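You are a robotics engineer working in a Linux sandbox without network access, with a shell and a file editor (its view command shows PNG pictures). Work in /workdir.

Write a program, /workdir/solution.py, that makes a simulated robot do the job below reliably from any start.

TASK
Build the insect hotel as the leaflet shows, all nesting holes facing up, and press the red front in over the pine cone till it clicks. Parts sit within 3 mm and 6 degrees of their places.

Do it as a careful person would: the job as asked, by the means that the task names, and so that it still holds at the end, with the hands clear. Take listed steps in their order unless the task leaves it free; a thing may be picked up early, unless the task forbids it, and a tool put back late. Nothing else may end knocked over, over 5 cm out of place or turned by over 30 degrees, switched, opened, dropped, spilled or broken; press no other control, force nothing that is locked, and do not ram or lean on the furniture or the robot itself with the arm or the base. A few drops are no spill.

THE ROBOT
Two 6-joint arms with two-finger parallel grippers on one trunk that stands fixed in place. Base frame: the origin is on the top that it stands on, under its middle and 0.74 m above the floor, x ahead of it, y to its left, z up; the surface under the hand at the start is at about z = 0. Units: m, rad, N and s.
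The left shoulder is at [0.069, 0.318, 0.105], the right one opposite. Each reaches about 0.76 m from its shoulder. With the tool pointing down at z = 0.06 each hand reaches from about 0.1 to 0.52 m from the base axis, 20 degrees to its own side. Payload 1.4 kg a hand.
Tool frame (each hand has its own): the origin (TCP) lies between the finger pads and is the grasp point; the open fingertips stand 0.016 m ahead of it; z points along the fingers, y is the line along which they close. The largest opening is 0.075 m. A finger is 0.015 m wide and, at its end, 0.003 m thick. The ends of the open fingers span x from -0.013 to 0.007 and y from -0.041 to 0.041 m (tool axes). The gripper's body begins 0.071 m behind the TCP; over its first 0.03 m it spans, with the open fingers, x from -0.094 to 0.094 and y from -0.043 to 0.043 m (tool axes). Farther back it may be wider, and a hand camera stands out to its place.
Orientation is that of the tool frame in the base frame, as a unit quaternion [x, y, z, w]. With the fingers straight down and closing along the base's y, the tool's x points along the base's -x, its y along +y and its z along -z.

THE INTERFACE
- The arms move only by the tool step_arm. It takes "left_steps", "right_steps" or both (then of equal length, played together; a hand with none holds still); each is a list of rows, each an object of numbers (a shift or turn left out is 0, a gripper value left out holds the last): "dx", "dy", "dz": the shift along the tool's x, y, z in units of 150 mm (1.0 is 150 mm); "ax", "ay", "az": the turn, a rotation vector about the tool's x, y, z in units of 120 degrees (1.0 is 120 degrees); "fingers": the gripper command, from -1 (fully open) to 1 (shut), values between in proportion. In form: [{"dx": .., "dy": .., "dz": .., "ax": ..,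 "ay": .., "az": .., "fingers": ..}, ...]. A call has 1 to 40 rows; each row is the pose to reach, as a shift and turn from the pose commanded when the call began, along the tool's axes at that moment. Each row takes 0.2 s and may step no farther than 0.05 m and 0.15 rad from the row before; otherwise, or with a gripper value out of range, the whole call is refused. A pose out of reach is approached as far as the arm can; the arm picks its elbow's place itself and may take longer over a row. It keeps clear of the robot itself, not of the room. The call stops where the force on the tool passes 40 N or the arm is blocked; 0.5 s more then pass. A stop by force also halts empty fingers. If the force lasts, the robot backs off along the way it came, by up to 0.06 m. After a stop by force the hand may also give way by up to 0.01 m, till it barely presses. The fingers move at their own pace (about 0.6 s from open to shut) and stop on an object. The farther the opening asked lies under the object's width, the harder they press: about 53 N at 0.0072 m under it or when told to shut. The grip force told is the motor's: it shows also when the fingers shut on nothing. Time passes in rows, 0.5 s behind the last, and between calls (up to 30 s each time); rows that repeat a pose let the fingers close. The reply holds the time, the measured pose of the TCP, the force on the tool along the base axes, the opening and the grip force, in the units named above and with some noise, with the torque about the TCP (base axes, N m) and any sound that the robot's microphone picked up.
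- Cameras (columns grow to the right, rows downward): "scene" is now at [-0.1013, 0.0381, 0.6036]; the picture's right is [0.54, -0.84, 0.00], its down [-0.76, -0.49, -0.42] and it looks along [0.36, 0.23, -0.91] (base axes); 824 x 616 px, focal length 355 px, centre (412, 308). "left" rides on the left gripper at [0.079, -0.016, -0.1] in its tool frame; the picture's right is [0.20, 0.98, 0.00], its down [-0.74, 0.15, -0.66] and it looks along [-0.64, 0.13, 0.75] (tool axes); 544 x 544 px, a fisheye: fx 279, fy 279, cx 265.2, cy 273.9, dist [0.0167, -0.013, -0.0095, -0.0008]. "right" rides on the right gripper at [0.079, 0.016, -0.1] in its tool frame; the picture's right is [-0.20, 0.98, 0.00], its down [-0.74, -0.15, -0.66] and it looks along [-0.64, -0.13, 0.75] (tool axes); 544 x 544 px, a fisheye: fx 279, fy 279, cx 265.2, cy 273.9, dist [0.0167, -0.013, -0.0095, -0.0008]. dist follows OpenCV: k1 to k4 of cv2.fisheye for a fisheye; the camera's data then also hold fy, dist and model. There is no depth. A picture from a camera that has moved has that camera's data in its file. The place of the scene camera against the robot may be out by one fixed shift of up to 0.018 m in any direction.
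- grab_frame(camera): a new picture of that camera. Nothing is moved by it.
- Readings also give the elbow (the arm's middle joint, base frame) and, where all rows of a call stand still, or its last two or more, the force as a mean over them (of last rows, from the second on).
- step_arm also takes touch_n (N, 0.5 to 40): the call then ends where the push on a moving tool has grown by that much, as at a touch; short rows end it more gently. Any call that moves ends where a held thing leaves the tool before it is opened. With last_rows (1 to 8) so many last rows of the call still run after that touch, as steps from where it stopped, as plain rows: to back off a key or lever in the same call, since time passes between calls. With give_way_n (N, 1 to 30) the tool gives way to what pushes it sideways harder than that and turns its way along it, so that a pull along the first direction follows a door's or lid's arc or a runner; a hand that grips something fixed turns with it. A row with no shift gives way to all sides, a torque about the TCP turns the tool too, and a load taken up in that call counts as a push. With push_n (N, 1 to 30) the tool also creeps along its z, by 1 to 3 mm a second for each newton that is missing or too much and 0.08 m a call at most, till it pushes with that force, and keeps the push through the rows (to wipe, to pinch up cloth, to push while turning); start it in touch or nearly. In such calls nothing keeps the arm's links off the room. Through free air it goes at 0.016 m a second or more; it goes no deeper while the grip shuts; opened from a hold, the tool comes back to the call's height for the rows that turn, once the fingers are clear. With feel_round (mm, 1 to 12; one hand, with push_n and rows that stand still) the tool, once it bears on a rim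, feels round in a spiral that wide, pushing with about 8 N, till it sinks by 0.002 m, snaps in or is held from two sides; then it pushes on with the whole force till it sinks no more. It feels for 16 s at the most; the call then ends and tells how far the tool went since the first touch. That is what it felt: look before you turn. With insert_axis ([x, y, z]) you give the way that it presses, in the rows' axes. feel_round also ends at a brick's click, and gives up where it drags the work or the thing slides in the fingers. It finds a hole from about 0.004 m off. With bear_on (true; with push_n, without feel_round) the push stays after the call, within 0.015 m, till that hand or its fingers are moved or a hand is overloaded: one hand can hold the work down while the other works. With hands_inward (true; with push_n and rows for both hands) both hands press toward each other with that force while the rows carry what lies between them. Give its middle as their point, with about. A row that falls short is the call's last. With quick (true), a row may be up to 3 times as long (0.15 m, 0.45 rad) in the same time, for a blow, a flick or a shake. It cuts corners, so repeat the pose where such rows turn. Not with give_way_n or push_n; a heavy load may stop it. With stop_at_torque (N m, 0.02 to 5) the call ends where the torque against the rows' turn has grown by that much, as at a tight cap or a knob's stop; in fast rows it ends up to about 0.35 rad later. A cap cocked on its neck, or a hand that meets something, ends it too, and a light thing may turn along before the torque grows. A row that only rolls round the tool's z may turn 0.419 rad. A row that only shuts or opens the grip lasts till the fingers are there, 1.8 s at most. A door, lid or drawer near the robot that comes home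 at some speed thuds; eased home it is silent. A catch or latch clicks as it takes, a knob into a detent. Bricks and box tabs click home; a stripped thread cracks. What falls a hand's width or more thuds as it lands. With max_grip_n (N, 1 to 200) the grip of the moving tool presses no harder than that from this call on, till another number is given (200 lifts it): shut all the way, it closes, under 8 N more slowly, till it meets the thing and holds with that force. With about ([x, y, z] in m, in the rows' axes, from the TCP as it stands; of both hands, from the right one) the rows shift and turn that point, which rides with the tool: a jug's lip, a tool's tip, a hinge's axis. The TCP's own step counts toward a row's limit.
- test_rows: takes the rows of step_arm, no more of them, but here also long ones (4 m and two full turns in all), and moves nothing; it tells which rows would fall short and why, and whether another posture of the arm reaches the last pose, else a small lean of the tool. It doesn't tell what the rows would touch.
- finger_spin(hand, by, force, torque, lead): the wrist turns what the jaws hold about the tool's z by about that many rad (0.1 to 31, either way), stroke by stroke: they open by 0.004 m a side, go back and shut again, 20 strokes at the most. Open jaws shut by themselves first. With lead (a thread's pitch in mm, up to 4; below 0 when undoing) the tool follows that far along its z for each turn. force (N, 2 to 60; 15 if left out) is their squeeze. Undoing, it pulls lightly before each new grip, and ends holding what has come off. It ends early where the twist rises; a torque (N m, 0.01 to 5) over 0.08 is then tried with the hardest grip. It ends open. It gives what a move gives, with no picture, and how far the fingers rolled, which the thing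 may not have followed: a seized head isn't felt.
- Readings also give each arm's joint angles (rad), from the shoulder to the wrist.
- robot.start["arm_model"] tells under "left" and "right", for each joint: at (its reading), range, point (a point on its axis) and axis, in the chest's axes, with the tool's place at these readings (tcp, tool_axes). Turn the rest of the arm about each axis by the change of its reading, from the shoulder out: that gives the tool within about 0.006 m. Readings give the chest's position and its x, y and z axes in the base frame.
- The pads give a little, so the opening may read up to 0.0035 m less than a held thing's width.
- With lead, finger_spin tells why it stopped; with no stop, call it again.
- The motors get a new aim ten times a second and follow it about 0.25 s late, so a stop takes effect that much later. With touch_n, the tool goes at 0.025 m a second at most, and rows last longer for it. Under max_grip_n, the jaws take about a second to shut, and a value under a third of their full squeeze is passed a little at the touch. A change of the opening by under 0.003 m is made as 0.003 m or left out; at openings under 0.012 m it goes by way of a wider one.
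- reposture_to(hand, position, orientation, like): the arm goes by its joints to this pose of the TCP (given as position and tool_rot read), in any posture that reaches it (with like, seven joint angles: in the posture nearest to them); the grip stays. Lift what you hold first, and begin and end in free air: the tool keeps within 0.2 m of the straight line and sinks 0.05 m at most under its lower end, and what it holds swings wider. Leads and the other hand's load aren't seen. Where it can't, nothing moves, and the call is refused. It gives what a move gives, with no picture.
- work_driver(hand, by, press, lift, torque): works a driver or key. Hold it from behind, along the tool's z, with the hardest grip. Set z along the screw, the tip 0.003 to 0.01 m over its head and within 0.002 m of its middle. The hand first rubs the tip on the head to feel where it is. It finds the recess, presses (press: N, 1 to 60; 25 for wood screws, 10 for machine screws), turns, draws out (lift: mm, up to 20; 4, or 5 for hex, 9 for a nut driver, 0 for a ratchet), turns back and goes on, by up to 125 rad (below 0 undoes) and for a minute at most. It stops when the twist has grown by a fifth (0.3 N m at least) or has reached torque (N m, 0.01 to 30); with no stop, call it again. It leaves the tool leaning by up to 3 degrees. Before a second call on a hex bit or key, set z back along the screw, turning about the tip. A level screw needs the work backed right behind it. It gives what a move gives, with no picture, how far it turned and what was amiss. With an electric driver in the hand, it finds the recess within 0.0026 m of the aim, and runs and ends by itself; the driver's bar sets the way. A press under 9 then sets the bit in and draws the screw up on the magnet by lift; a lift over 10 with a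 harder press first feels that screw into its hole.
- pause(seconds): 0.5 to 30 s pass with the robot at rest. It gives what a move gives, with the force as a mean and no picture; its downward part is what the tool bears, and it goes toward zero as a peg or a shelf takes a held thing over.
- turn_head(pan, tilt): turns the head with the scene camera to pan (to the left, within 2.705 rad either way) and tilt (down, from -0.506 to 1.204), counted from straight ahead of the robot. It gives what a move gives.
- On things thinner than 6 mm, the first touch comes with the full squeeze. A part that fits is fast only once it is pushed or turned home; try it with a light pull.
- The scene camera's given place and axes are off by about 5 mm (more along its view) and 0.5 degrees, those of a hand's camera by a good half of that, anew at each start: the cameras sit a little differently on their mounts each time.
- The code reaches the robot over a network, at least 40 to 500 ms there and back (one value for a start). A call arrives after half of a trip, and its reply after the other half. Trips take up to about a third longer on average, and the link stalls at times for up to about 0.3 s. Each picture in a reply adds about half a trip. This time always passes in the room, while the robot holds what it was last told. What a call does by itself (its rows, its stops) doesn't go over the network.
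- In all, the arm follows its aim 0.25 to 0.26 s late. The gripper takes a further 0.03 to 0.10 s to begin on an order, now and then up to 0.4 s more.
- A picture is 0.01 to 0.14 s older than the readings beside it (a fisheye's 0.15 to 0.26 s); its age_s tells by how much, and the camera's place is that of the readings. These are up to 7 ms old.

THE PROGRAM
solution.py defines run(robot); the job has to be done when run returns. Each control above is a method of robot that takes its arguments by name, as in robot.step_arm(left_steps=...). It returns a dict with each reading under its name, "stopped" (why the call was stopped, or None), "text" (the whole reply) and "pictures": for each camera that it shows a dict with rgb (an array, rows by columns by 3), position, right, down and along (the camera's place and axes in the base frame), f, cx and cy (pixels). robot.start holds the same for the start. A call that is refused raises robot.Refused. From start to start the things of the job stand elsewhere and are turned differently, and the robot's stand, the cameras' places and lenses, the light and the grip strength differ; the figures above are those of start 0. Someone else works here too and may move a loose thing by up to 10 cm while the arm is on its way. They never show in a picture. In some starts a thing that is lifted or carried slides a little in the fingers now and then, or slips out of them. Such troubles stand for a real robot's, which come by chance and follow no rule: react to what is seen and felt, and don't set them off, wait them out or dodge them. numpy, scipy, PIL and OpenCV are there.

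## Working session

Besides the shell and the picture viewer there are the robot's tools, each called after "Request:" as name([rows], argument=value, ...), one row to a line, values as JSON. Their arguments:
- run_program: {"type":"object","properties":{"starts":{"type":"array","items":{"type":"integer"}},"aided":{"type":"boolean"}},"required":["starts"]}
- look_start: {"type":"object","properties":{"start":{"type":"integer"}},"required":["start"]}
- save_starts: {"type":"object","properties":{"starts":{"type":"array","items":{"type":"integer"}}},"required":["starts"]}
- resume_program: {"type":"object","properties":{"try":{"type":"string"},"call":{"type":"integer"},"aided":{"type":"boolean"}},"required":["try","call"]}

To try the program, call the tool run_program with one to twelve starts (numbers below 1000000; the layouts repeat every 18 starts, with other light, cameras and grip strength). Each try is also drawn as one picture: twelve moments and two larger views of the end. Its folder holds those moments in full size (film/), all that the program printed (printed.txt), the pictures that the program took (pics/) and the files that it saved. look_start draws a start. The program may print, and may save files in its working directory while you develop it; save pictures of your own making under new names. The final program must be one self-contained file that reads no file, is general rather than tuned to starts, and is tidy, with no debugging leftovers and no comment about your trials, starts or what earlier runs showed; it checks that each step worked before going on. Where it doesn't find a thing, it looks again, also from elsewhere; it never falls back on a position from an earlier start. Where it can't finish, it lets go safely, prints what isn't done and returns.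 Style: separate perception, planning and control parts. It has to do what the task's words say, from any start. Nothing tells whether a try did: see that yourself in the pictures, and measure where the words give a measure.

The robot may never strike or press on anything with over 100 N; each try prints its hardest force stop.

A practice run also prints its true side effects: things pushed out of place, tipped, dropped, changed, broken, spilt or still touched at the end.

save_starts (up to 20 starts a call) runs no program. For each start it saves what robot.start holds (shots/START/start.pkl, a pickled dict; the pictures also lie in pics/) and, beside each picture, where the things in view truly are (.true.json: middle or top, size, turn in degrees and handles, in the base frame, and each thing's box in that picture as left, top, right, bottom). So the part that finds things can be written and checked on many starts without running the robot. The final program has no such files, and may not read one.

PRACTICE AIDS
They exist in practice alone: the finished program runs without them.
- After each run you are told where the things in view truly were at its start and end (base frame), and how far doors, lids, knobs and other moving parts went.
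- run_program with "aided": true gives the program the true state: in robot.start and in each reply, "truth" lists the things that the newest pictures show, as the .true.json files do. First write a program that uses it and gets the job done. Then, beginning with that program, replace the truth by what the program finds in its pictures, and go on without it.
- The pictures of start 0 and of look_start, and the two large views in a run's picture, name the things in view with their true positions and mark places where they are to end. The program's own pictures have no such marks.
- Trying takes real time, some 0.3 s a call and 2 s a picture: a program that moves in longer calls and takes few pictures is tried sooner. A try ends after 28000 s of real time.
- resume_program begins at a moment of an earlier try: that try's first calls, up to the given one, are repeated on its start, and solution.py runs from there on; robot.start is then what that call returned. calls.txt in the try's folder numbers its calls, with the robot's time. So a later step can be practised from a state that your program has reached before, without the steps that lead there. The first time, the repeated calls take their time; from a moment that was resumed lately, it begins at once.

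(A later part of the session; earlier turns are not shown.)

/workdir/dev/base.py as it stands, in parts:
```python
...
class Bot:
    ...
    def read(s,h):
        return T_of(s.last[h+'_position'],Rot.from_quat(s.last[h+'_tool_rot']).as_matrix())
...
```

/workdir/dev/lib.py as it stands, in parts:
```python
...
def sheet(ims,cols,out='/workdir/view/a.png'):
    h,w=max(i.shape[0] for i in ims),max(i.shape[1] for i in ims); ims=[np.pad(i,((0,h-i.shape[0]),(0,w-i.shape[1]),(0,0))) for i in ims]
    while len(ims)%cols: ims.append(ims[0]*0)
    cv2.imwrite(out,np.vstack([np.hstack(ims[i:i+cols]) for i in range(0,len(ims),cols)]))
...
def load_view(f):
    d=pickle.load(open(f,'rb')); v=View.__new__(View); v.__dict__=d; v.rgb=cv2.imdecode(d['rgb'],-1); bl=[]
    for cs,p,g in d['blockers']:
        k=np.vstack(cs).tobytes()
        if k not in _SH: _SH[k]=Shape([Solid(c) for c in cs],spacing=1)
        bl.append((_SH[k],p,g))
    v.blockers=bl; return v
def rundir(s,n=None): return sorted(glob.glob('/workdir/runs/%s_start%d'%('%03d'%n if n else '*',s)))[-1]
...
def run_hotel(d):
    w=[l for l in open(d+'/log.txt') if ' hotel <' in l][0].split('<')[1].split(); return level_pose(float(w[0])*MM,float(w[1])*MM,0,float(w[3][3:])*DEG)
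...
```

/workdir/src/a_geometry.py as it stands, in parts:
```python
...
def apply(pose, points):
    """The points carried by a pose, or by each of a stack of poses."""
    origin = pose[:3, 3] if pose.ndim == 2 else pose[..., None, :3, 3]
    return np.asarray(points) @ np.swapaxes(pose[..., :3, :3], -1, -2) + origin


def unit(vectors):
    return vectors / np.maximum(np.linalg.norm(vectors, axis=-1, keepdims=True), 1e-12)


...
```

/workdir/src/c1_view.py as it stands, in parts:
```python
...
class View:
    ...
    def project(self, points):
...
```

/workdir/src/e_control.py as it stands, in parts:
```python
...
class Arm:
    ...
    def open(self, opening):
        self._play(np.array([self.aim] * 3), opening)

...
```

Request:
run_program(starts=[120,121,122,123,124,125,126,127,128,129])

```text
start 120: the program ran to its end; ended at 1530 s after 579 calls; force stops 0; side effects: none; picture: runs/033_start120/film.png
truly, at the start (base frame, m): short divider middle [0.4, -0.045, 0.038], turned 0.0 degrees; long divider middle [0.4, -0.105, 0.038], turned 0.0 degrees; bamboo tube middle [0.153, 0.438, 0.034], turned 31.0 degrees; bamboo tube middle [0.273, 0.572, 0.012], turned 179.0 degrees; bamboo tube middle [0.174, 0.153, 0.034], turned 171.0 degrees; bamboo tube middle [0.197, 0.04, 0.034], turned 42.0 degrees; bamboo tube middle [0.336, 0.507, 0.046], turned 7.0 degrees; bamboo tube middle [0.433, 0.564, 0.012], turned 0.0 degrees; bamboo tube middle [0.341, 0.365, 0.046], turned 38.0 degrees; bamboo tube middle [0.305, 0.29, 0.046], turned -100.0 degrees; drilled block middle [0.177, -0.079, 0.039], turned 111.0 degrees; drilled block middle [0.153, 0.085, 0.034], turned -179.0 degrees; drilled block middle [0.279, -0.054, 0.046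], turned 166.0 degrees; nesting brick middle [0.146, -0.257, 0.025], turned 79.0 degrees; reed bundle middle [0.385, 0.29, 0.046], turned -90.0 degrees; pine cone middle [0.454, 0.256, 0.033], turned -126.0 degrees
truly, at the end (base frame, m): short divider middle [0.295, 0.12, 0.046], turned 0.0 degrees; long divider middle [0.295, 0.12, 0.046], turned 90.0 degrees; bamboo tube middle [0.278, 0.163, 0.054], turned -5.0 degrees; bamboo tube middle [0.311, 0.053, 0.054], turned 82.0 degrees; bamboo tube middle [0.252, 0.138, 0.054], turned 168.0 degrees; bamboo tube middle [0.252, 0.163, 0.054], turned -27.0 degrees; bamboo tube middle [0.278, 0.137, 0.054], turned -43.0 degrees; bamboo tube middle [0.337, 0.053, 0.054], turned -111.0 degrees; bamboo tube middle [0.252, 0.187, 0.054], turned 101.0 degrees; bamboo tube middle [0.277, 0.187, 0.054], turned -68.0 degrees; drilled block middle [0.265, 0.103, 0.054], turned 90.0 degrees; drilled block middle [0.265, 0.053, 0.054], turned 90.0 degrees; drilled block middle [0.265, 0.077, 0.054], turned 90.0 degrees; nesting brick middle [0.324, 0.162, 0.054], turned -90.0 degrees; reed bundle middle [0.324, 0.091, 0.054], turned -86.0 degrees; roof board middle [0.402, 0.066, 0.053], turned -135.0 degrees

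start 121: the program ran to its end; ended at 1140 s after 444 calls; force stops 0; side effects: none; picture: runs/033_start121/film.png
truly, at the start (base frame, m): short divider middle [0.4, 0.055, 0.038], turned 0.0 degrees; long divider middle [0.4, -0.005, 0.038], turned 0.0 degrees; bamboo tube middle [0.168, 0.614, 0.034], turned 31.0 degrees; bamboo tube middle [0.177, 0.527, 0.034], turned 51.0 degrees; bamboo tube middle [0.173, 0.425, 0.034], turned 93.0 degrees; bamboo tube middle [0.187, 0.182, 0.034], turned 163.0 degrees; bamboo tube middle [0.35, 0.52, 0.046], turned -119.0 degrees; bamboo tube middle [0.486, 0.493, 0.046], turned -33.0 degrees; bamboo tube middle [0.305, 0.45, 0.046], turned -150.0 degrees; bamboo tube middle [0.305, 0.39, 0.046], turned -100.0 degrees; drilled block middle [0.156, -0.055, 0.034], turned -44.0 degrees; drilled block middle [0.181, 0.031, 0.034], turned 52.0 degrees; drilled block middle [0.247, 0.051, 0.046], turned -134.0 degrees; nesting brick middle [0.272, -0.168, 0.046], turned -167.0 degrees; reed bundle middle [0.389, 0.406, 0.046], turned -154.0 degrees; pine cone middle [0.458, 0.395, 0.033], turned -90.0 degrees
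truly, at the end (base frame, m): short divider middle [0.295, 0.22, 0.046], turned 0.0 degrees; long divider middle [0.296, 0.22, 0.046], turned -90.0 degrees; bamboo tube middle [0.254, 0.237, 0.054], turned -126.0 degrees; bamboo tube middle [0.277, 0.287, 0.054], turned -44.0 degrees; bamboo tube middle [0.338, 0.154, 0.054], turned 74.0 degrees; bamboo tube middle [0.253, 0.287, 0.054], turned 131.0 degrees; bamboo tube middle [0.279, 0.237, 0.054], turned 100.0 degrees; bamboo tube middle [0.254, 0.263, 0.054], turned -147.0 degrees; bamboo tube middle [0.278, 0.263, 0.054], turned 159.0 degrees; bamboo tube middle [0.313, 0.154, 0.054], turned 120.0 degrees; drilled block middle [0.266, 0.203, 0.054], turned 90.0 degrees; drilled block middle [0.266, 0.177, 0.054], turned -90.0 degrees; drilled block middle [0.266, 0.153, 0.054], turned -90.0 degrees; nesting brick middle [0.325, 0.262, 0.054], turned 90.0 degrees; reed bundle middle [0.325, 0.191, 0.054], turned 91.0 degrees; roof board middle [0.403, 0.273, 0.053], turned -45.0 degrees

start 122: the program ran to its end; ended at 1378 s after 495 calls; force stops 0; side effects: none; picture: runs/033_start122/film.png
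truly, at the start (base frame, m): short divider middle [0.4, -0.145, 0.038], turned 0.0 degrees; long divider middle [0.4, -0.205, 0.038], turned 0.0 degrees; bamboo tube middle [0.168, 0.341, 0.034], turned -52.0 degrees; bamboo tube middle [0.217, 0.408, 0.046], turned 146.0 degrees; bamboo tube middle [0.179, 0.031, 0.034], turned -179.0 degrees; bamboo tube middle [0.186, 0.189, 0.034], turned -173.0 degrees; bamboo tube middle [0.305, 0.37, 0.046], turned 110.0 degrees; bamboo tube middle [0.292, 0.459, 0.012], turned 2.0 degrees; bamboo tube middle [0.354, 0.271, 0.046], turned 11.0 degrees; bamboo tube middle [0.305, 0.19, 0.046], turned -100.0 degrees; drilled block middle [0.283, -0.253, 0.046], turned -176.0 degrees; drilled block middle [0.16, 0.112, 0.034], turned -136.0 degrees; drilled block middle [0.177, -0.131, 0.034], turned -48.0 degrees; nesting brick middle [0.261, -0.354, 0.046], turned -174.0 degrees; reed bundle middle [0.385, 0.19, 0.046], turned -90.0 degrees; pine cone middle [0.448, 0.189, 0.033], turned 158.0 degrees
truly, at the end (base frame, m): short divider middle [0.295, 0.019, 0.046], turned 0.0 degrees; long divider middle [0.294, 0.019, 0.046], turned 90.0 degrees; bamboo tube middle [0.311, -0.048, 0.054], turned -34.0 degrees; bamboo tube middle [0.278, 0.061, 0.054], turned -45.0 degrees; bamboo tube middle [0.278, 0.086, 0.054], turned 74.0 degrees; bamboo tube middle [0.278, 0.036, 0.054], turned 135.0 degrees; bamboo tube middle [0.253, 0.063, 0.054], turned -24.0 degrees; bamboo tube middle [0.337, -0.048, 0.054], turned -57.0 degrees; bamboo tube middle [0.252, 0.036, 0.054], turned -54.0 degrees; bamboo tube middle [0.252, 0.086, 0.054], turned 5.0 degrees; drilled block middle [0.264, -0.048, 0.054], turned 90.0 degrees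; drilled block middle [0.264, -0.023, 0.054], turned -90.0 degrees; drilled block middle [0.264, 0.001, 0.054], turned -90.0 degrees; nesting brick middle [0.325, 0.061, 0.054], turned -90.0 degrees; reed bundle middle [0.323, -0.009, 0.054], turned -48.0 degrees; roof board middle [0.402, 0.072, 0.053], turned -45.0 degrees

start 123: the program ran to its end; ended at 1541 s after 568 calls; force stops 0; side effects: none; picture: runs/033_start123/film.png
truly, at the start (base frame, m): short divider middle [0.4, -0.145, 0.038], turned 0.0 degrees; long divider middle [0.4, -0.205, 0.038], turned 0.0 degrees; bamboo tube middle [0.224, 0.41, 0.046], turned 102.0 degrees; bamboo tube middle [0.174, 0.315, 0.012], turned -83.0 degrees; bamboo tube middle [0.151, 0.213, 0.034], turned 89.0 degrees; bamboo tube middle [0.185, 0.142, 0.034], turned 49.0 degrees; bamboo tube middle [0.305, 0.37, 0.046], turned 110.0 degrees; bamboo tube middle [0.305, 0.31, 0.046], turned 160.0 degrees; bamboo tube middle [0.305, 0.25, 0.046], turned -150.0 degrees; bamboo tube middle [0.305, 0.19, 0.046], turned -100.0 degrees; drilled block middle [0.179, -0.215, 0.039], turned 53.0 degrees; drilled block middle [0.165, -0.075, 0.034], turned -128.0 degrees; drilled block middle [0.271, -0.196, 0.046], turned -145.0 degrees; nesting brick middle [0.173, -0.283, 0.034], turned -89.0 degrees; reed bundle middle [0.385, 0.19, 0.046], turned -90.0 degrees; pine cone middle [0.458, 0.195, 0.033], turned -90.0 degrees
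truly, at the end (base frame, m): short divider middle [0.295, 0.019, 0.046], turned 0.0 degrees; long divider middle [0.295, 0.019, 0.046], turned 90.0 degrees; bamboo tube middle [0.252, 0.061, 0.054], turned 34.0 degrees; bamboo tube middle [0.337, -0.048, 0.054], turned 172.0 degrees; bamboo tube middle [0.311, -0.048, 0.054], turned 96.0 degrees; bamboo tube middle [0.278, 0.086, 0.054], turned 68.0 degrees; bamboo tube middle [0.278, 0.061, 0.054], turned 37.0 degrees; bamboo tube middle [0.252, 0.036, 0.054], turned 133.0 degrees; bamboo tube middle [0.278, 0.036, 0.054], turned 141.0 degrees; bamboo tube middle [0.252, 0.086, 0.054], turned -66.0 degrees; drilled block middle [0.265, 0.001, 0.054], turned -90.0 degrees; drilled block middle [0.265, -0.024, 0.054], turned -90.0 degrees; drilled block middle [0.264, -0.048, 0.054], turned -90.0 degrees; nesting brick middle [0.325, 0.06, 0.054], turned -90.0 degrees; reed bundle middle [0.323, -0.01, 0.054], turned -68.0 degrees; roof board middle [0.402, 0.072, 0.052], turned -45.0 degrees

start 124: the program ran to its end; ended at 2064 s after 749 calls; force stops 0; side effects: none; picture: runs/033_start124/film.png
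truly, at the start (base frame, m): short divider middle [0.4, -0.195, 0.038], turned 0.0 degrees; long divider middle [0.4, -0.255, 0.038], turned 0.0 degrees; bamboo tube middle [0.191, 0.255, 0.034], turned -8.0 degrees; bamboo tube middle [0.194, 0.311, 0.034], turned 28.0 degrees; bamboo tube middle [0.186, 0.048, 0.034], turned 33.0 degrees; bamboo tube middle [0.16, 0.151, 0.012], turned -77.0 degrees; bamboo tube middle [0.331, 0.414, 0.012], turned 4.0 degrees; bamboo tube middle [0.305, 0.26, 0.046], turned 160.0 degrees; bamboo tube middle [0.35, 0.198, 0.046], turned 31.0 degrees; bamboo tube middle [0.305, 0.14, 0.046], turned -100.0 degrees; drilled block middle [0.171, -0.232, 0.034], turned -154.0 degrees; drilled block middle [0.158, -0.173, 0.012], turned 111.0 degrees; drilled block middle [0.252, -0.31, 0.046], turned -90.0 degrees; nesting brick middle [0.271, -0.443, 0.044], turned 117.0 degrees; reed bundle middle [0.383, 0.119, 0.046], turned 79.0 degrees; pine cone middle [0.461, 0.124, 0.033], turned 60.0 degrees
truly, at the end (base frame, m): short divider middle [0.295, -0.029, 0.046], turned 0.0 degrees; long divider middle [0.295, -0.03, 0.046], turned 90.0 degrees; bamboo tube middle [0.278, -0.013, 0.054], turned 41.0 degrees; bamboo tube middle [0.254, -0.013, 0.054], turned 86.0 degrees; bamboo tube middle [0.336, -0.095, 0.054], turned 150.0 degrees; bamboo tube middle [0.312, -0.097, 0.054], turned -139.0 degrees; bamboo tube middle [0.252, 0.012, 0.054], turned -147.0 degrees; bamboo tube middle [0.252, 0.037, 0.054], turned 158.0 degrees; bamboo tube middle [0.277, 0.037, 0.054], turned -62.0 degrees; bamboo tube middle [0.277, 0.012, 0.054], turned -66.0 degrees; drilled block middle [0.265, -0.072, 0.054], turned 90.0 degrees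; drilled block middle [0.265, -0.048, 0.054], turned -90.0 degrees; drilled block middle [0.265, -0.097, 0.054], turned 90.0 degrees; nesting brick middle [0.325, 0.013, 0.054], turned -90.0 degrees; reed bundle middle [0.323, -0.058, 0.054], turned 109.0 degrees; roof board middle [0.402, 0.024, 0.053], turned -45.0 degrees

start 125: the program ran to its end; ended at 1423 s after 509 calls; force stops 0; side effects: none; picture: runs/033_start125/film.png
truly, at the start (base frame, m): short divider middle [0.4, -0.145, 0.038], turned 0.0 degrees; long divider middle [0.4, -0.205, 0.038], turned 0.0 degrees; bamboo tube middle [0.217, 0.414, 0.046], turned 28.0 degrees; bamboo tube middle [0.149, 0.038, 0.034], turned -76.0 degrees; bamboo tube middle [0.152, 0.304, 0.034], turned 122.0 degrees; bamboo tube middle [0.305, 0.37, 0.046], turned 110.0 degrees; bamboo tube middle [0.353, 0.309, 0.046], turned -16.0 degrees; bamboo tube middle [0.305, 0.25, 0.046], turned -150.0 degrees; bamboo tube middle [0.48, 0.252, 0.046], turned -99.0 degrees; drilled block middle [0.151, -0.212, 0.034], turned 22.0 degrees; drilled block middle [0.157, -0.066, 0.034], turned 158.0 degrees; drilled block middle [0.282, -0.147, 0.046], turned 96.0 degrees; nesting brick middle [0.227, -0.304, 0.046], turned -22.0 degrees; reed bundle middle [0.385, 0.19, 0.046], turned -90.0 degrees; pine cone middle [0.465, 0.168, 0.033], turned -97.0 degrees; roof board middle [0.4, -0.274, 0.052], turned 0.0 degrees
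truly, at the end (base frame, m): short divider middle [0.295, 0.019, 0.046], turned 0.0 degrees; long divider middle [0.295, 0.019, 0.046], turned 90.0 degrees; bamboo tube middle [0.278, 0.036, 0.054], turned -16.0 degrees; bamboo tube middle [0.311, -0.048, 0.054], turned 132.0 degrees; bamboo tube middle [0.279, 0.085, 0.054], turned -124.0 degrees; bamboo tube middle [0.337, -0.048, 0.054], turned 165.0 degrees; bamboo tube middle [0.278, 0.06, 0.054], turned 39.0 degrees; bamboo tube middle [0.253, 0.062, 0.054], turned -107.0 degrees; bamboo tube middle [0.253, 0.086, 0.054], turned 164.0 degrees; bamboo tube middle [0.254, 0.036, 0.054], turned -160.0 degrees; drilled block middle [0.265, 0.001, 0.054], turned -90.0 degrees; drilled block middle [0.265, -0.023, 0.054], turned 89.0 degrees; drilled block middle [0.264, -0.047, 0.054], turned 89.0 degrees; nesting brick middle [0.325, 0.061, 0.054], turned 89.0 degrees; reed bundle middle [0.325, -0.01, 0.054], turned -40.0 degrees; roof board middle [0.402, -0.035, 0.053], turned -135.0 degrees

start 126: the program ran to its end; ended at 1545 s after 546 calls; force stops 0; side effects: none; picture: runs/033_start126/film.png
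truly, at the start (base frame, m): short divider middle [0.35, 0.105, 0.038], turned 0.0 degrees; long divider middle [0.35, 0.045, 0.038], turned 0.0 degrees; bamboo tube middle [0.161, 0.562, 0.046], turned -135.0 degrees; bamboo tube middle [0.102, 0.595, 0.034], turned -171.0 degrees; bamboo tube middle [0.122, 0.463, 0.034], turned 95.0 degrees; bamboo tube middle [0.146, 0.385, 0.034], turned -48.0 degrees; bamboo tube middle [0.3, 0.649, 0.046], turned -177.0 degrees; bamboo tube middle [0.375, 0.716, 0.012], turned 179.0 degrees; bamboo tube middle [0.255, 0.5, 0.046], turned -150.0 degrees; bamboo tube middle [0.255, 0.44, 0.046], turned -100.0 degrees; drilled block middle [0.136, 0.174, 0.034], turned 155.0 degrees; drilled block middle [0.109, 0.046, 0.034], turned 7.0 degrees; drilled block middle [0.202, -0.01, 0.046], turned -90.0 degrees; nesting brick middle [0.134, -0.141, 0.034], turned 88.0 degrees; reed bundle middle [0.335, 0.44, 0.046], turned -90.0 degrees; pine cone middle [0.408, 0.445, 0.033], turned -90.0 degrees
truly, at the end (base frame, m): short divider middle [0.244, 0.269, 0.046], turned 0.0 degrees; long divider middle [0.244, 0.269, 0.046], turned -90.0 degrees; bamboo tube middle [0.227, 0.335, 0.054], turned -138.0 degrees; bamboo tube middle [0.201, 0.286, 0.054], turned 166.0 degrees; bamboo tube middle [0.202, 0.31, 0.054], turned 101.0 degrees; bamboo tube middle [0.227, 0.311, 0.054], turned 24.0 degrees; bamboo tube middle [0.227, 0.286, 0.054], turned 158.0 degrees; bamboo tube middle [0.286, 0.202, 0.054], turned 146.0 degrees; bamboo tube middle [0.201, 0.335, 0.054], turned 72.0 degrees; bamboo tube middle [0.26, 0.202, 0.054], turned 11.0 degrees; drilled block middle [0.214, 0.252, 0.054], turned 90.0 degrees; drilled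 block middle [0.214, 0.202, 0.054], turned 90.0 degrees; drilled block middle [0.214, 0.226, 0.054], turned -90.0 degrees; nesting brick middle [0.273, 0.311, 0.054], turned -90.0 degrees; reed bundle middle [0.272, 0.24, 0.054], turned -92.0 degrees; roof board middle [0.351, 0.323, 0.053], turned -45.0 degrees

start 127: the program ran to its end; ended at 1615 s after 549 calls; force stops 0; side effects: none; picture: runs/033_start127/film.png
truly, at the start (base frame, m): short divider middle [0.4, 0.055, 0.038], turned 0.0 degrees; long divider middle [0.4, -0.005, 0.038], turned 0.0 degrees; bamboo tube middle [0.164, 0.567, 0.034], turned 38.0 degrees; bamboo tube middle [0.233, 0.613, 0.046], turned 91.0 degrees; bamboo tube middle [0.164, 0.478, 0.012], turned 90.0 degrees; bamboo tube middle [0.17, 0.422, 0.012], turned -88.0 degrees; bamboo tube middle [0.342, 0.611, 0.046], turned -37.0 degrees; bamboo tube middle [0.533, 0.525, 0.012], turned 90.0 degrees; bamboo tube middle [0.305, 0.45, 0.046], turned -150.0 degrees; bamboo tube middle [0.288, 0.082, 0.046], turned 119.0 degrees; drilled block middle [0.145, 0.121, 0.034], turned -174.0 degrees; drilled block middle [0.176, 0.2, 0.034], turned -41.0 degrees; drilled block middle [0.158, -0.019, 0.034], turned -170.0 degrees; nesting brick middle [0.244, -0.166, 0.046], turned 66.0 degrees; reed bundle middle [0.367, 0.363, 0.046], turned -137.0 degrees; pine cone middle [0.444, 0.356, 0.033], turned -112.0 degrees
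truly, at the end (base frame, m): short divider middle [0.294, 0.22, 0.046], turned 0.0 degrees; long divider middle [0.294, 0.219, 0.046], turned -90.0 degrees; bamboo tube middle [0.251, 0.237, 0.054], turned -23.0 degrees; bamboo tube middle [0.251, 0.286, 0.054], turned -28.0 degrees; bamboo tube middle [0.277, 0.26, 0.054], turned 130.0 degrees; bamboo tube middle [0.311, 0.152, 0.054], turned -97.0 degrees; bamboo tube middle [0.252, 0.262, 0.054], turned -121.0 degrees; bamboo tube middle [0.337, 0.154, 0.054], turned 34.0 degrees; bamboo tube middle [0.277, 0.236, 0.054], turned -165.0 degrees; bamboo tube middle [0.277, 0.286, 0.054], turned 179.0 degrees; drilled block middle [0.264, 0.152, 0.054], turned -90.0 degrees; drilled block middle [0.264, 0.202, 0.054], turned -90.0 degrees; drilled block middle [0.264, 0.176, 0.054], turned 90.0 degrees; nesting brick middle [0.324, 0.261, 0.054], turned 90.0 degrees; reed bundle middle [0.323, 0.191, 0.054], turned 97.0 degrees; roof board middle [0.402, 0.166, 0.053], turned -135.0 degrees

start 128: the program ran to its end; ended at 1326 s after 507 calls; force stops 0; side effects: none; picture: runs/033_start128/film.png
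truly, at the start (base frame, m): short divider middle [0.4, -0.145, 0.038], turned 0.0 degrees; long divider middle [0.4, -0.205, 0.038], turned 0.0 degrees; bamboo tube middle [0.257, 0.412, 0.046], turned 51.0 degrees; bamboo tube middle [0.189, 0.415, 0.034], turned -8.0 degrees; bamboo tube middle [0.174, 0.2, 0.034], turned 145.0 degrees; bamboo tube middle [0.173, 0.28, 0.034], turned 15.0 degrees; bamboo tube middle [0.489, 0.289, 0.046], turned 45.0 degrees; bamboo tube middle [0.305, 0.31, 0.046], turned 160.0 degrees; bamboo tube middle [0.401, 0.256, 0.046], turned 26.0 degrees; bamboo tube middle [0.305, 0.19, 0.046], turned -100.0 degrees; drilled block middle [0.163, -0.123, 0.034], turned 162.0 degrees; drilled block middle [0.162, -0.026, 0.034], turned 11.0 degrees; drilled block middle [0.188, -0.197, 0.034], turned -26.0 degrees; nesting brick middle [0.218, -0.398, 0.042], turned 86.0 degrees; reed bundle middle [0.379, 0.158, 0.046], turned -77.0 degrees; pine cone middle [0.458, 0.195, 0.033], turned -90.0 degrees
truly, at the end (base frame, m): short divider middle [0.295, 0.019, 0.046], turned 0.0 degrees; long divider middle [0.295, 0.019, 0.046], turned 90.0 degrees; bamboo tube middle [0.278, 0.036, 0.054], turned 44.0 degrees; bamboo tube middle [0.278, 0.061, 0.054], turned 138.0 degrees; bamboo tube middle [0.311, -0.048, 0.054], turned 23.0 degrees; bamboo tube middle [0.337, -0.048, 0.054], turned 52.0 degrees; bamboo tube middle [0.253, 0.063, 0.054], turned -64.0 degrees; bamboo tube middle [0.252, 0.036, 0.054], turned 103.0 degrees; bamboo tube middle [0.252, 0.086, 0.054], turned 10.0 degrees; bamboo tube middle [0.278, 0.086, 0.054], turned -55.0 degrees; drilled block middle [0.265, -0.023, 0.054], turned 90.0 degrees; drilled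 block middle [0.265, 0.001, 0.054], turned 90.0 degrees; drilled block middle [0.264, -0.047, 0.054], turned 90.0 degrees; nesting brick middle [0.325, 0.061, 0.054], turned -90.0 degrees; reed bundle middle [0.325, -0.009, 0.054], turned -38.0 degrees; roof board middle [0.402, 0.072, 0.053], turned -46.0 degrees

start 129: the program ran to its end; ended at 1466 s after 512 calls; force stops 0; side effects: none; picture: runs/033_start129/film.png
truly, at the start (base frame, m): short divider middle [0.4, -0.145, 0.038], turned 0.0 degrees; long divider middle [0.4, -0.205, 0.038], turned 0.0 degrees; bamboo tube middle [0.164, 0.316, 0.034], turned -5.0 degrees; bamboo tube middle [0.193, 0.013, 0.034], turned -16.0 degrees; bamboo tube middle [0.173, 0.107, 0.034], turned -147.0 degrees; bamboo tube middle [0.375, 0.435, 0.034], turned 80.0 degrees; bamboo tube middle [0.332, 0.417, 0.046], turned -77.0 degrees; bamboo tube middle [0.339, 0.249, 0.046], turned -88.0 degrees; bamboo tube middle [0.305, 0.19, 0.046], turned -100.0 degrees; drilled block middle [0.269, -0.129, 0.046], turned -5.0 degrees; drilled block middle [0.175, -0.068, 0.034], turned -159.0 degrees; drilled block middle [0.172, -0.143, 0.034], turned -96.0 degrees; nesting brick middle [0.215, -0.27, 0.046], turned 56.0 degrees; reed bundle middle [0.385, 0.19, 0.046], turned -90.0 degrees; pine cone middle [0.469, 0.187, 0.033], turned 16.0 degrees; roof board middle [0.4, -0.274, 0.052], turned 0.0 degrees
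truly, at the end (base frame, m): short divider middle [0.295, 0.019, 0.046], turned 0.0 degrees; long divider middle [0.294, 0.019, 0.046], turned 90.0 degrees; bamboo tube middle [0.311, -0.048, 0.054], turned -172.0 degrees; bamboo tube middle [0.336, -0.047, 0.054], turned 18.0 degrees; bamboo tube middle [0.277, 0.06, 0.054], turned -1.0 degrees; bamboo tube middle [0.278, 0.086, 0.054], turned -156.0 degrees; bamboo tube middle [0.253, 0.061, 0.054], turned -94.0 degrees; bamboo tube middle [0.278, 0.036, 0.054], turned 144.0 degrees; bamboo tube middle [0.252, 0.036, 0.054], turned -108.0 degrees; bamboo tube middle [0.252, 0.086, 0.054], turned -30.0 degrees; drilled block middle [0.265, -0.024, 0.054], turned 90.0 degrees; drilled block middle [0.264, -0.048, 0.054], turned -90.0 degrees; drilled block middle [0.265, 0.001, 0.054], turned -90.0 degrees; nesting brick middle [0.324, 0.062, 0.054], turned 90.0 degrees; reed bundle middle [0.324, -0.009, 0.054], turned -83.0 degrees; roof board middle [0.402, 0.073, 0.052], turned -45.0 degrees
```

```bash
cd /workdir; python dev/final.py 033; for s in 120 121 122 123 124 125 126 127 128 129; do echo "== $s"; grep -E "MISHAP|MISPL|GIVEN" runs/033_start$s/log.txt | cut -c1-100 | awk '{$2="";printf "%s;",$0} END{print ""}'; grep -E "SEATED pine" runs/033_start$s/log.txt | cut -c1-100;  grep -c snap runs/033_start$s/log.txt; done
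```

```text
== 120
393  MISHAP a part isn't where it was;
 470 1525 SEATED pine cone 0.447 [-0.6 -3.3 -0.0 -0.0 0.1 0.1]  139
 474 1536 SEATED pine cone 0.369 [-1.9 -4.6 0.2 -1.9 3.2 0.1]  140
 479 1550 SEATED pine cone 0.286 [-1.77 -1.97 0.15 0.15 0.47 0.13]  141
1
== 121

 368 1190 SEATED pine cone 0.563 [-1.57 -2.70 -0.08 0.10 0.17 -0.00]  110
1
== 122
384  MISHAP a part isn't where it was;
 381 1273 SEATED pine cone 0.546 [-0.79 -0.08 -0.02 -0.56 -0.08 -0.05]  113
1
== 123
276  MISHAP the fingers don't get down to the nesting brick;328  MISHAP the right arm was stopped on its way;
 459 1369 SEATED pine cone 0.516 [-3.9 0.6 -0.1 -0.3 0.0 0.2]  130
 461 1375 SEATED pine cone 0.402 [-4.8 0.2 0.2 -0.0 0.3 0.1]  131
 465 1385 SEATED pine cone 0.31 [-4.8 -0.3 -0.0 -0.6 -0.0 0.0]  132
1
== 124
93  MISHAP the long divider slipped out of the fingers;134  MISHAP the right arm was stopped on its way;171  MISHAP a part isn't where it was;255  MISHAP the bamboo tube has slid nearly out of the fingers;333  MISHAP the right arm was stopped on its way;
 604 1751 SEATED pine cone 0.391 [-1.97 0.46 -0.06 0.17 0.13 0.02]  164
 606 1757 SEATED pine cone 0.262 [-1.27 0.20 -0.17 0.07 -0.10 0.06]  165
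 611 1770 SEATED pine cone 0.304 [-3.4 -1.9 0.0 -0.2 0.1 -0.1]  166
1
== 125
366  MISHAP a part isn't where it was;
 397 1329 SEATED pine cone 0.496 [-1.80 0.71 -0.05 -0.15 -0.01 -0.13]  119
1
== 126
126  MISHAP the left arm was stopped on its way;445  MISHAP a pose is out of reach;
 428 1490 SEATED pine cone 0.678 [-1.69 0.18 -0.06 -0.42 0.28 -0.10]  129
1
== 127
356  MISHAP the bamboo tube sits badly;
 452 1599 SEATED pine cone 0.589 [-1.19 0.32 -0.03 -0.29 0.24 0.01]  128
1
== 128
342  MISHAP a part isn't where it was;452  MISHAP the right arm was stopped on its way;
 378 1201 SEATED pine cone 0.521 [-1.40 -0.11 -0.06 0.04 0.27 -0.07]  115
1
== 129
376  MISHAP a part isn't where it was;
 412 1357 SEATED pine cone 0.556 [1.28 0.45 0.04 0.17 0.43 0.19]  122
1
```

View /workdir/view/a.png

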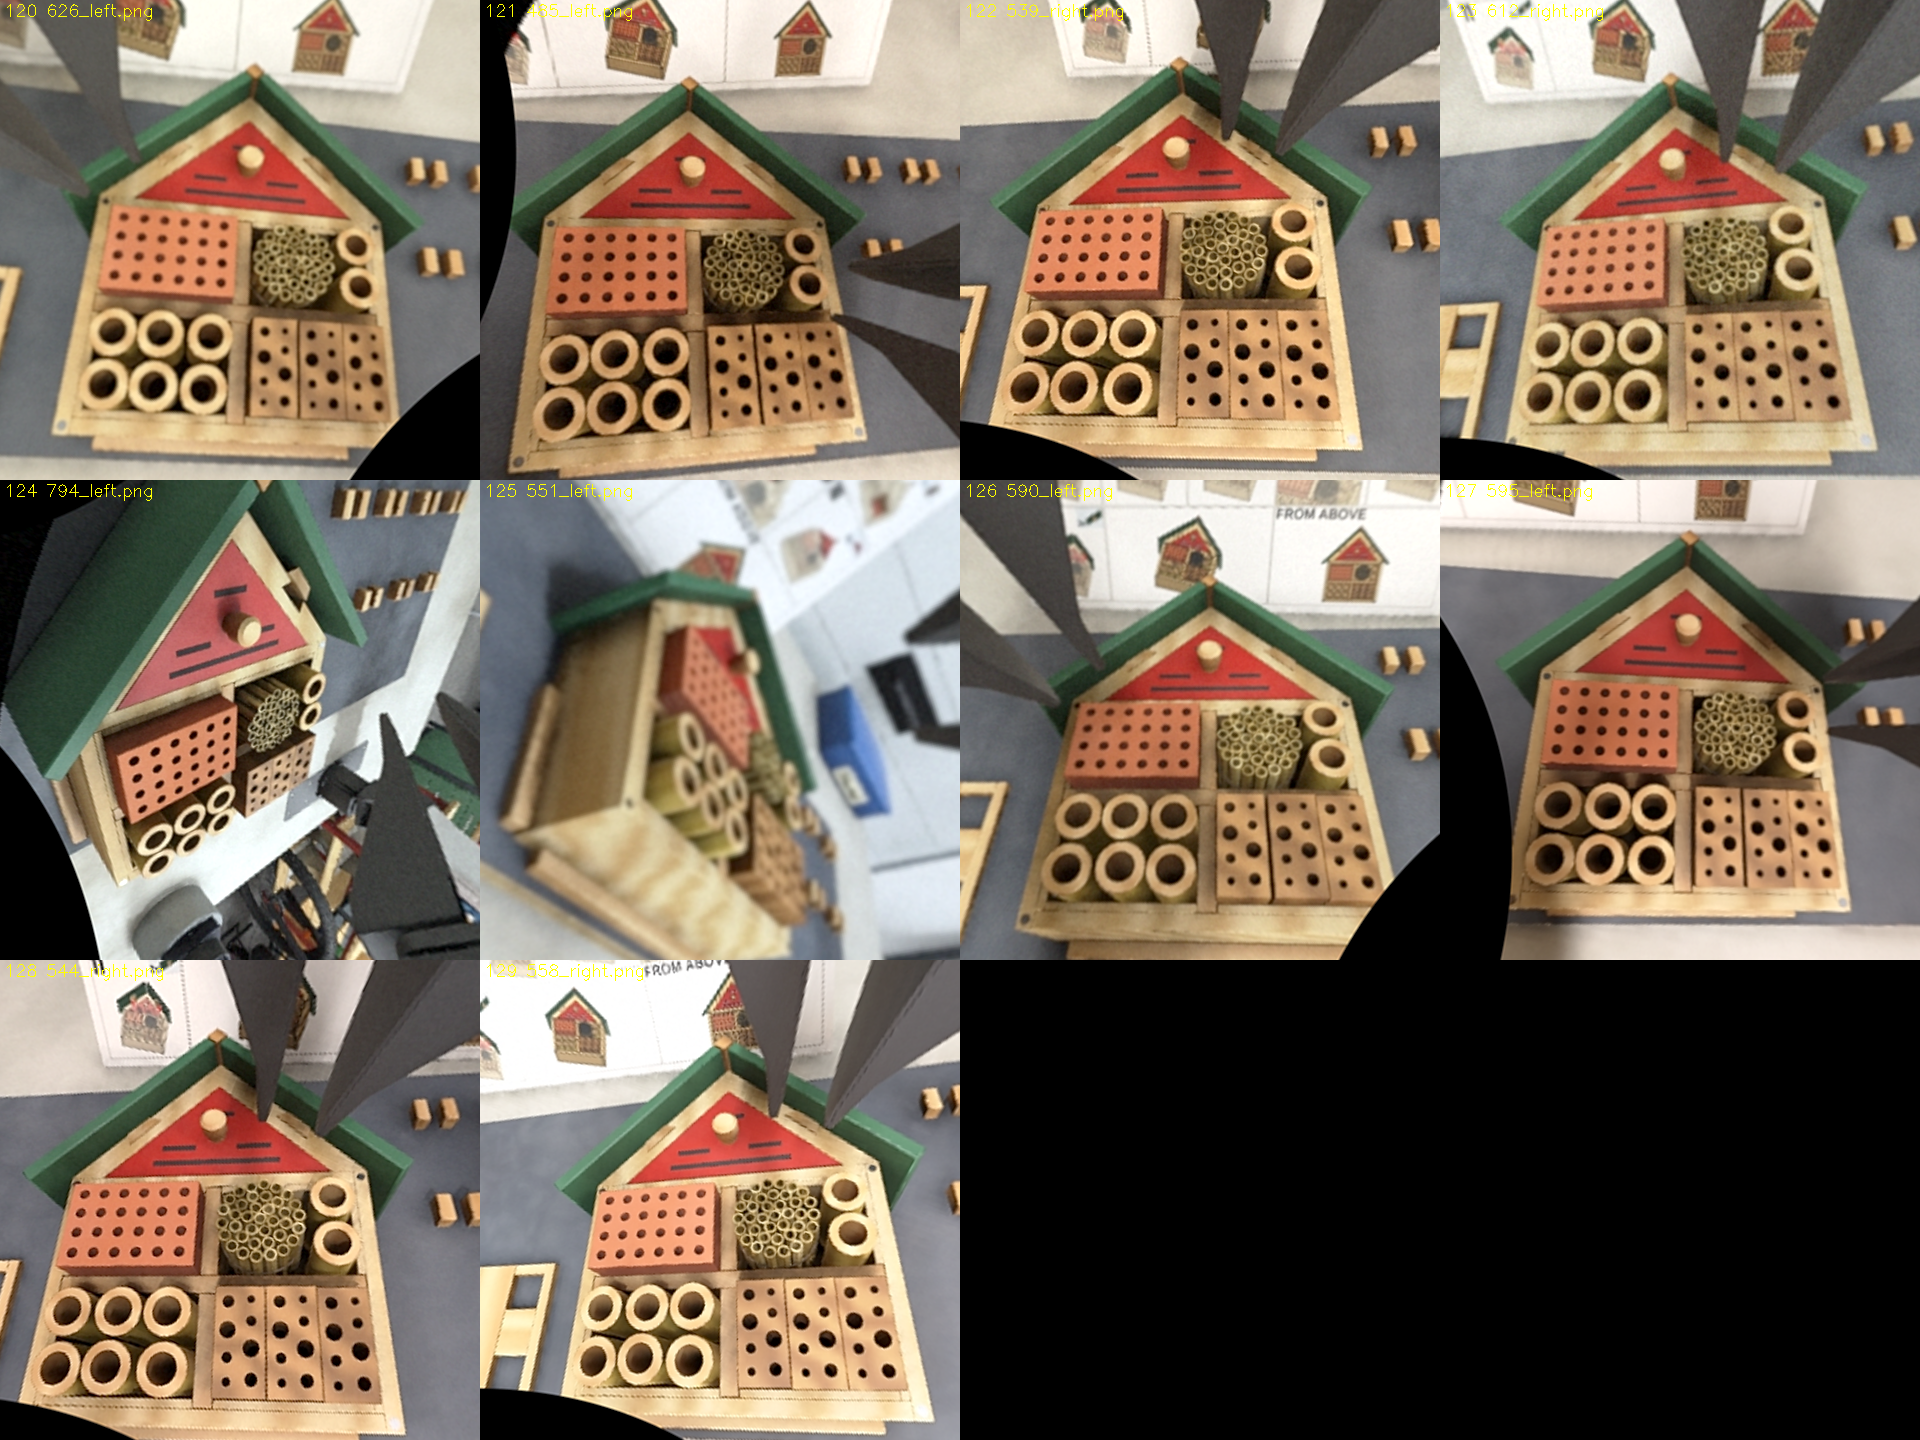

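```bash
cd /workdir; cat dev/cone9.py; grep -h "SEATED pine" runs/02[1-5]_*/log.txt | cut -c11-140; grep -E "SEATED roof" runs/033_start124/log.txt | cut -c1-100; cat dev/final.py | head -30
```

```text
__name__='x'
exec(open('/workdir/dev/refind.py').read())
for d in sorted(glob.glob('/workdir/runs/%s_start*'%sys.argv[1])):
    L=open(d+'/log.txt').read().split('\n'); s=int(d.split('start')[1])
    S=[i for i,l in enumerate(L) if 'SEATED pine' in l]
    if not S: continue
    n=int(L[S[0]].split()[-1]); T=[pickle.load(open(d+'/views/%03d.pkl'%k,'rb'))['truth'] or [] for k in range(n-12,n+9) if os.path.exists(d+'/views/%03d.pkl'%k)]
    g=lambda ts,name:next((np.array(t['centre'])*1e3 for tt in ts for t in tt if t['name']==name),None)
    o=g(T[12:]+T[:12][::-1],'short divider'); H=true_hotel(s)[:3,3]*1e3
    if o is None or np.linalg.norm((o-H)[:2])>8: o=H
    held=g(T[11:12],'pine cone'); end=g(T[12:],'pine cone')
    leg=[l for l in L[:S[0]] if ' LEG ' in l][-1]; r=[l for l in L[:S[0]] if ' reached ' in l][-1]; sh=[l for l in L[:S[0]] if ' shut ' in l][-1]; ag=[l for l in L[:S[0]] if ' at grasp ' in l][-1]; ho=[l for l in L[:S[0]] if ' hotel 0' in l][-2]
    print(d[-11:],leg.split()[5][0],'end',(end-o-[96,0,0])[:2].round(1),'hotel',(o-H)[:2].round(1),'held',(held-o-[96,0,97.5+20]).round(1) if held is not None else '','reached',r.split('reached')[1].split(']')[0],'shut',sh.split('shut')[1][:26],'| T',ag.split('believed')[-1][:20])
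SEATED pine cone 0.592 [-0.68 -0.14 -0.05 0.23 0.34 0.19] TRUE-believed [-1.37 -1.81 0.50] tilt 0 [] 145
SEATED pine cone 0.423 [-1.18 -1.75 -0.02 -0.14 -0.25 -0.06] TRUE-believed [-0.45 -1.24 0.50] tilt 0 [] 120
SEATED pine cone 0.342 [-3.08 -3.04 0.41 0.49 0.36 -0.01] TRUE-believed [-0.43 -1.64 0.50] tilt 0 [] 121
SEATED pine cone 0.33 [0.56 -1.74 -0.39 -0.99 -0.56 0.19] TRUE-believed [1.34 -1.54 0.50] tilt 0 [] 122
SEATED pine cone 0.582 [0.05 -1.51 -0.01 0.13 0.30 0.10] TRUE-believed [0.51 -2.39 0.50] tilt 0 [] 128
SEATED pine cone 0.412 [0.34 -0.33 0.02 0.44 0.11 0.01] TRUE-believed [-1.07 -1.25 0.50] tilt 0 [] 158
SEATED pine cone 0.261 [-1.21 -0.15 0.39 0.29 -0.07 0.20] TRUE-believed [-0.13 -0.10 0.50] tilt 0 [] 159
SEATED pine cone 0.243 [-1.35 0.18 0.16 0.14 -0.27 0.30] TRUE-believed [1.28 -0.48 0.50] tilt 0 [] 160
SEATED pine cone 0.461 [0.73 0.38 0.01 0.18 0.25 -0.01] TRUE-believed [1.78 -1.42 0.50] tilt 0 [] 171
SEATED pine cone 0.496 [-1.73 0.28 -0.07 -0.42 0.15 0.12] TRUE-believed [-0.36 -0.37 0.50] tilt 0 [] 126
SEATED pine cone 0.341 [2.98 0.14 0.11 -0.40 0.37 0.03] TRUE-believed [-0.38 -1.61 0.50] tilt 0 [] 182
SEATED pine cone 0.269 [-1.13 1.87 0.02 -0.48 0.03 -0.05] TRUE-believed [0.08 -1.18 0.50] tilt 0 [] 183
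SEATED pine cone 0.414 [-0.4 -0.7 2.8 -8.0 0.5 -1.7] TRUE-believed [-0.12 -1.17 0.50] tilt 0 [] 184
SEATED pine cone 0.653 [-1.75 0.64 -0.05 -0.38 -0.06 0.13] TRUE-believed [-2.15 -0.46 0.50] tilt 0 [] 143
SEATED pine cone 0.54 [-2.18 0.11 -0.09 0.09 0.16 -0.09] TRUE-believed [-0.50 0.67 0.50] tilt 0 [] 112
SEATED pine cone 0.549 [-2.51 -0.54 -0.08 -0.30 0.06 0.02] TRUE-believed [-2.81 -2.23 0.50] tilt 0 [] 36
SEATED pine cone 0.658 [-2.02 0.21 -0.07 -0.26 0.11 -0.01] TRUE-believed [-2.31 -1.95 0.50] tilt 0 [] 214
SEATED pine cone 0.619 [3.7 2.4 0.1 0.5 0.8 0.0] TRUE-believed [6.3 2.4 0.5] tilt 0 [] 61
SEATED pine cone 0.437 [3.6 2.4 0.2 0.3 0.7 -0.1] TRUE-believed [7.7 1.7 0.5] tilt 0 [] 62
SEATED pine cone 0.345 [3.2 2.4 0.4 -0.1 1.2 -0.1] TRUE-believed [6.5 2.9 0.5] tilt 0 [] 63
SEATED pine cone 0.691 [-1.27 -0.33 -0.02 -0.07 -0.35 -0.06] TRUE-believed [-0.95 0.98 0.50] tilt 0 [] 46
SEATED pine cone 0.414 [-1.55 -0.67 -0.03 0.22 -0.29 0.08] TRUE-believed [-0.28 1.93 0.50] tilt 0 [] 98
SEATED pine cone 0.476 [-0.58 -0.59 -0.50 0.33 -0.27 -0.08] TRUE-believed [-0.46 0.88 0.50] tilt 0 [] 99
SEATED pine cone 0.428 [-6.8 1.1 -0.2 1.2 2.3 -0.0] TRUE-believed [-4.3 -2.7 -3.5] tilt 112 [] 67
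SEATED pine cone 0.277 [-3.11 0.47 -0.13 -0.01 -0.24 0.02] TRUE-believed [-2.5 -3.3 -3.5] tilt 112 [] 68
SEATED pine cone 0.323 [-2.45 0.20 -0.15 0.30 -0.48 -0.13] TRUE-believed [-3.9 -2.7 -3.5] tilt 112 [] 69
SEATED pine cone 0.514 [-0.69 -0.76 -0.03 -0.21 -0.05 -0.04] TRUE-believed [-0.97 -1.75 0.50] tilt 0 [] 122
SEATED pine cone 0.541 [-2.24 -1.89 -0.06 -0.16 -0.03 -0.15] TRUE-believed [-0.62 -2.74 0.50] tilt 0 [] 147
SEATED pine cone 0.335 [10.1 -16.9 0.4 2.9 0.9 -0.0] TRUE-believed [-2.93 -1.46 0.50] tilt 0 [] 118
SEATED pine cone 0.257 [-2.39 -1.05 0.12 0.10 0.19 -0.07] TRUE-believed [-1.26 -1.01 0.50] tilt 0 [] 119
SEATED pine cone 0.219 [-2.63 -0.88 0.12 -0.01 0.71 0.14] TRUE-believed [-1.20 -0.59 0.50] tilt 0 [] 120
SEATED pine cone 0.547 [-0.39 0.44 -0.03 -0.05 0.18 0.09] TRUE-believed [1.52 -1.26 0.50] tilt 0 [] 110
SEATED pine cone 0.633 [-0.15 -1.10 -0.01 -0.11 0.31 0.03] TRUE-believed [0.54 -0.89 0.50] tilt 0 [] 118
SEATED pine cone 0.525 [-4.4 -0.5 -0.1 -0.3 0.1 0.1] TRUE-believed [-2.87 -1.58 0.50] tilt 0 [] 173
SEATED pine cone 0.388 [-5.0 -0.5 0.2 -0.0 0.5 0.0] TRUE-believed [-3.10 -0.46 0.50] tilt 0 [] 174
SEATED pine cone 0.35 [-4.2 -0.4 -0.1 -0.2 -0.0 -0.2] TRUE-believed [-1.45 -2.33 0.50] tilt 0 [] 175
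SEATED pine cone 0.516 [-1.58 -1.91 -0.05 0.21 0.24 -0.10] TRUE-believed [-0.83 -0.71 0.50] tilt 0 [] 135
SEATED pine cone 0.552 [-2.20 0.78 -0.06 -0.49 0.11 0.03] TRUE-believed [-0.51 -1.80 0.50] tilt 0 [] 121
SEATED pine cone 0.576 [-1.78 0.08 -0.06 -0.23 0.04 0.06] TRUE-believed [-1.97 -0.73 0.50] tilt 0 [] 125
SEATED pine cone 0.536 [-0.42 -1.02 0.01 -0.10 0.04 -0.04] TRUE-believed [0.66 -1.93 0.50] tilt 0 [] 120
 688 2001 SEATED roof board 0.8 [0.6 0.2 0.7 -5.4 -0.1 -3.1]  183
 741 2190 SEATED roof board 0.655 [0.6 0.2 0.2 -13.7 1.2 -2.3]  194
 743 2193 SEATED roof board 0.723 [1.3 -0.2 0.9 20.6 -14.6 -3.1]  195
 743 2193 SEATED roof board 0.545 [1.1 0.5 0.7 -7.7 -9.4 -6.4]  195
 747 2203 SEATED roof board 0.556 [2.2 0.0 -3.0 -7.9 11.3 -13.2]  196
exec(open('/workdir/dev/lib.py').read())
# final.py RUN : last hand pictures that show the hotel, rectified to a common look
def proj(j,P):
    R=np.array([j['right'],j['down'],j['along']]); c=(P-np.array(j['position']))@R.T
    if 'dist' in j and j['dist']:
        r=np.linalg.norm(c[...,:2],axis=-1)+1e-9; th=np.arctan2(r,c[...,2]); k=j['dist']; t=th*(1+k[0]*th**2+k[1]*th**4+k[2]*th**6+k[3]*th**8)
        u=c[...,:2]/r[...,None]*t[...,None]
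    else: u=c[...,:2]/c[...,2:]
    return u*[j['f'],j.get('fy',j['f'])]+[j['cx'],j['cy']]
def rect(f,H,S=480):
    j=json.load(open(f[:-4]+'.json')); im=cv2.imread(f); e=np.array(j['position']); m=apply(H,[.045,0,.07]); z=unit(m-e)
    up=np.array([1.,0,0]); x=unit(np.cross(z,up)); y=np.cross(z,x); g=np.linspace(-.15,.15,S)
    P=m+g[None,:,None]*x+g[:,None,None]*y; u=proj(j,P).astype(np.float32)
    o=cv2.remap(im,u[...,0],u[...,1],cv2.INTER_CUBIC); o=(255*np.clip(o/np.percentile(o,99),0,1)**.8).astype(np.uint8); return o
ims=[]
for d in sorted(glob.glob('/workdir/runs/%s'%(sys.argv[1] if '_' in sys.argv[1] else sys.argv[1]+'_start*')),key=lambda d:int(d.split('start')[-1])):
    s=int(d.split('start')[-1]); fs=sorted([f for f in glob.glob(d+'/pics/*.png') if 'scene' not in f],key=lambda f:int(os.path.basename(f).split('_')[0]))
    k=int(sys.argv[2]) if len(sys.argv)>2 else 1
    o=rect(fs[-k],true_hotel(s)); cv2.putText(o,'%d %s'%(s,os.path.basename(fs[-k])),(4,16),0,.55,(0,255,255),1); ims.append(o)
sheet(ims,4)
```

```bash
cd /workdir; cat > dev/t.py <<'E'
exec(open('/workdir/dev/lib.py').read())
ims=[]
for s,ns in ((120,(137,138,139,140)),(123,(128,129,130,131))):
  d=rundir(s,33); H=run_hotel(d)
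  for n in ns:
    v=load_view(d+'/views/%03d.pkl'%n); p=apply(H,[.096,0,.05]); print(s,n,v.cam,np.linalg.norm(v.eye-p),unit(v.eye-p))
    u=v.project(p).astype(int) if n-ns[0]>=2 else np.array([265,330]); im=np.pad((255*(v.rgb/255.)**.7).astype(np.uint8),((100,100),(100,100),(0,0)))[u[1]+10:u[1]+190,u[0]+10:u[0]+190,::-1]
    ims.append(cv2.resize(im,None,fx=2.2,fy=2.2,interpolation=cv2.INTER_CUBIC))
sheet(ims,4)
E
python dev/t.py
```

```text
120 137 left 0.26739666182359806 [0.17 0.95 0.27]
120 138 left 0.1779119288756757 [-0.67 -0.07  0.74]
120 139 left 0.16906364181993389 [-0.71 -0.08  0.7 ]
120 140 right 0.23555956455515037 [ 0.21 -0.52  0.83]
123 128 left 0.30337954017205593 [0.17 0.96 0.22]
123 129 left 0.17501295410728798 [-0.68 -0.07  0.73]
123 130 left 0.16964539108650167 [-0.72 -0.08  0.69]
123 131 left 0.2480177093277467 [0.17 0.64 0.75]
```

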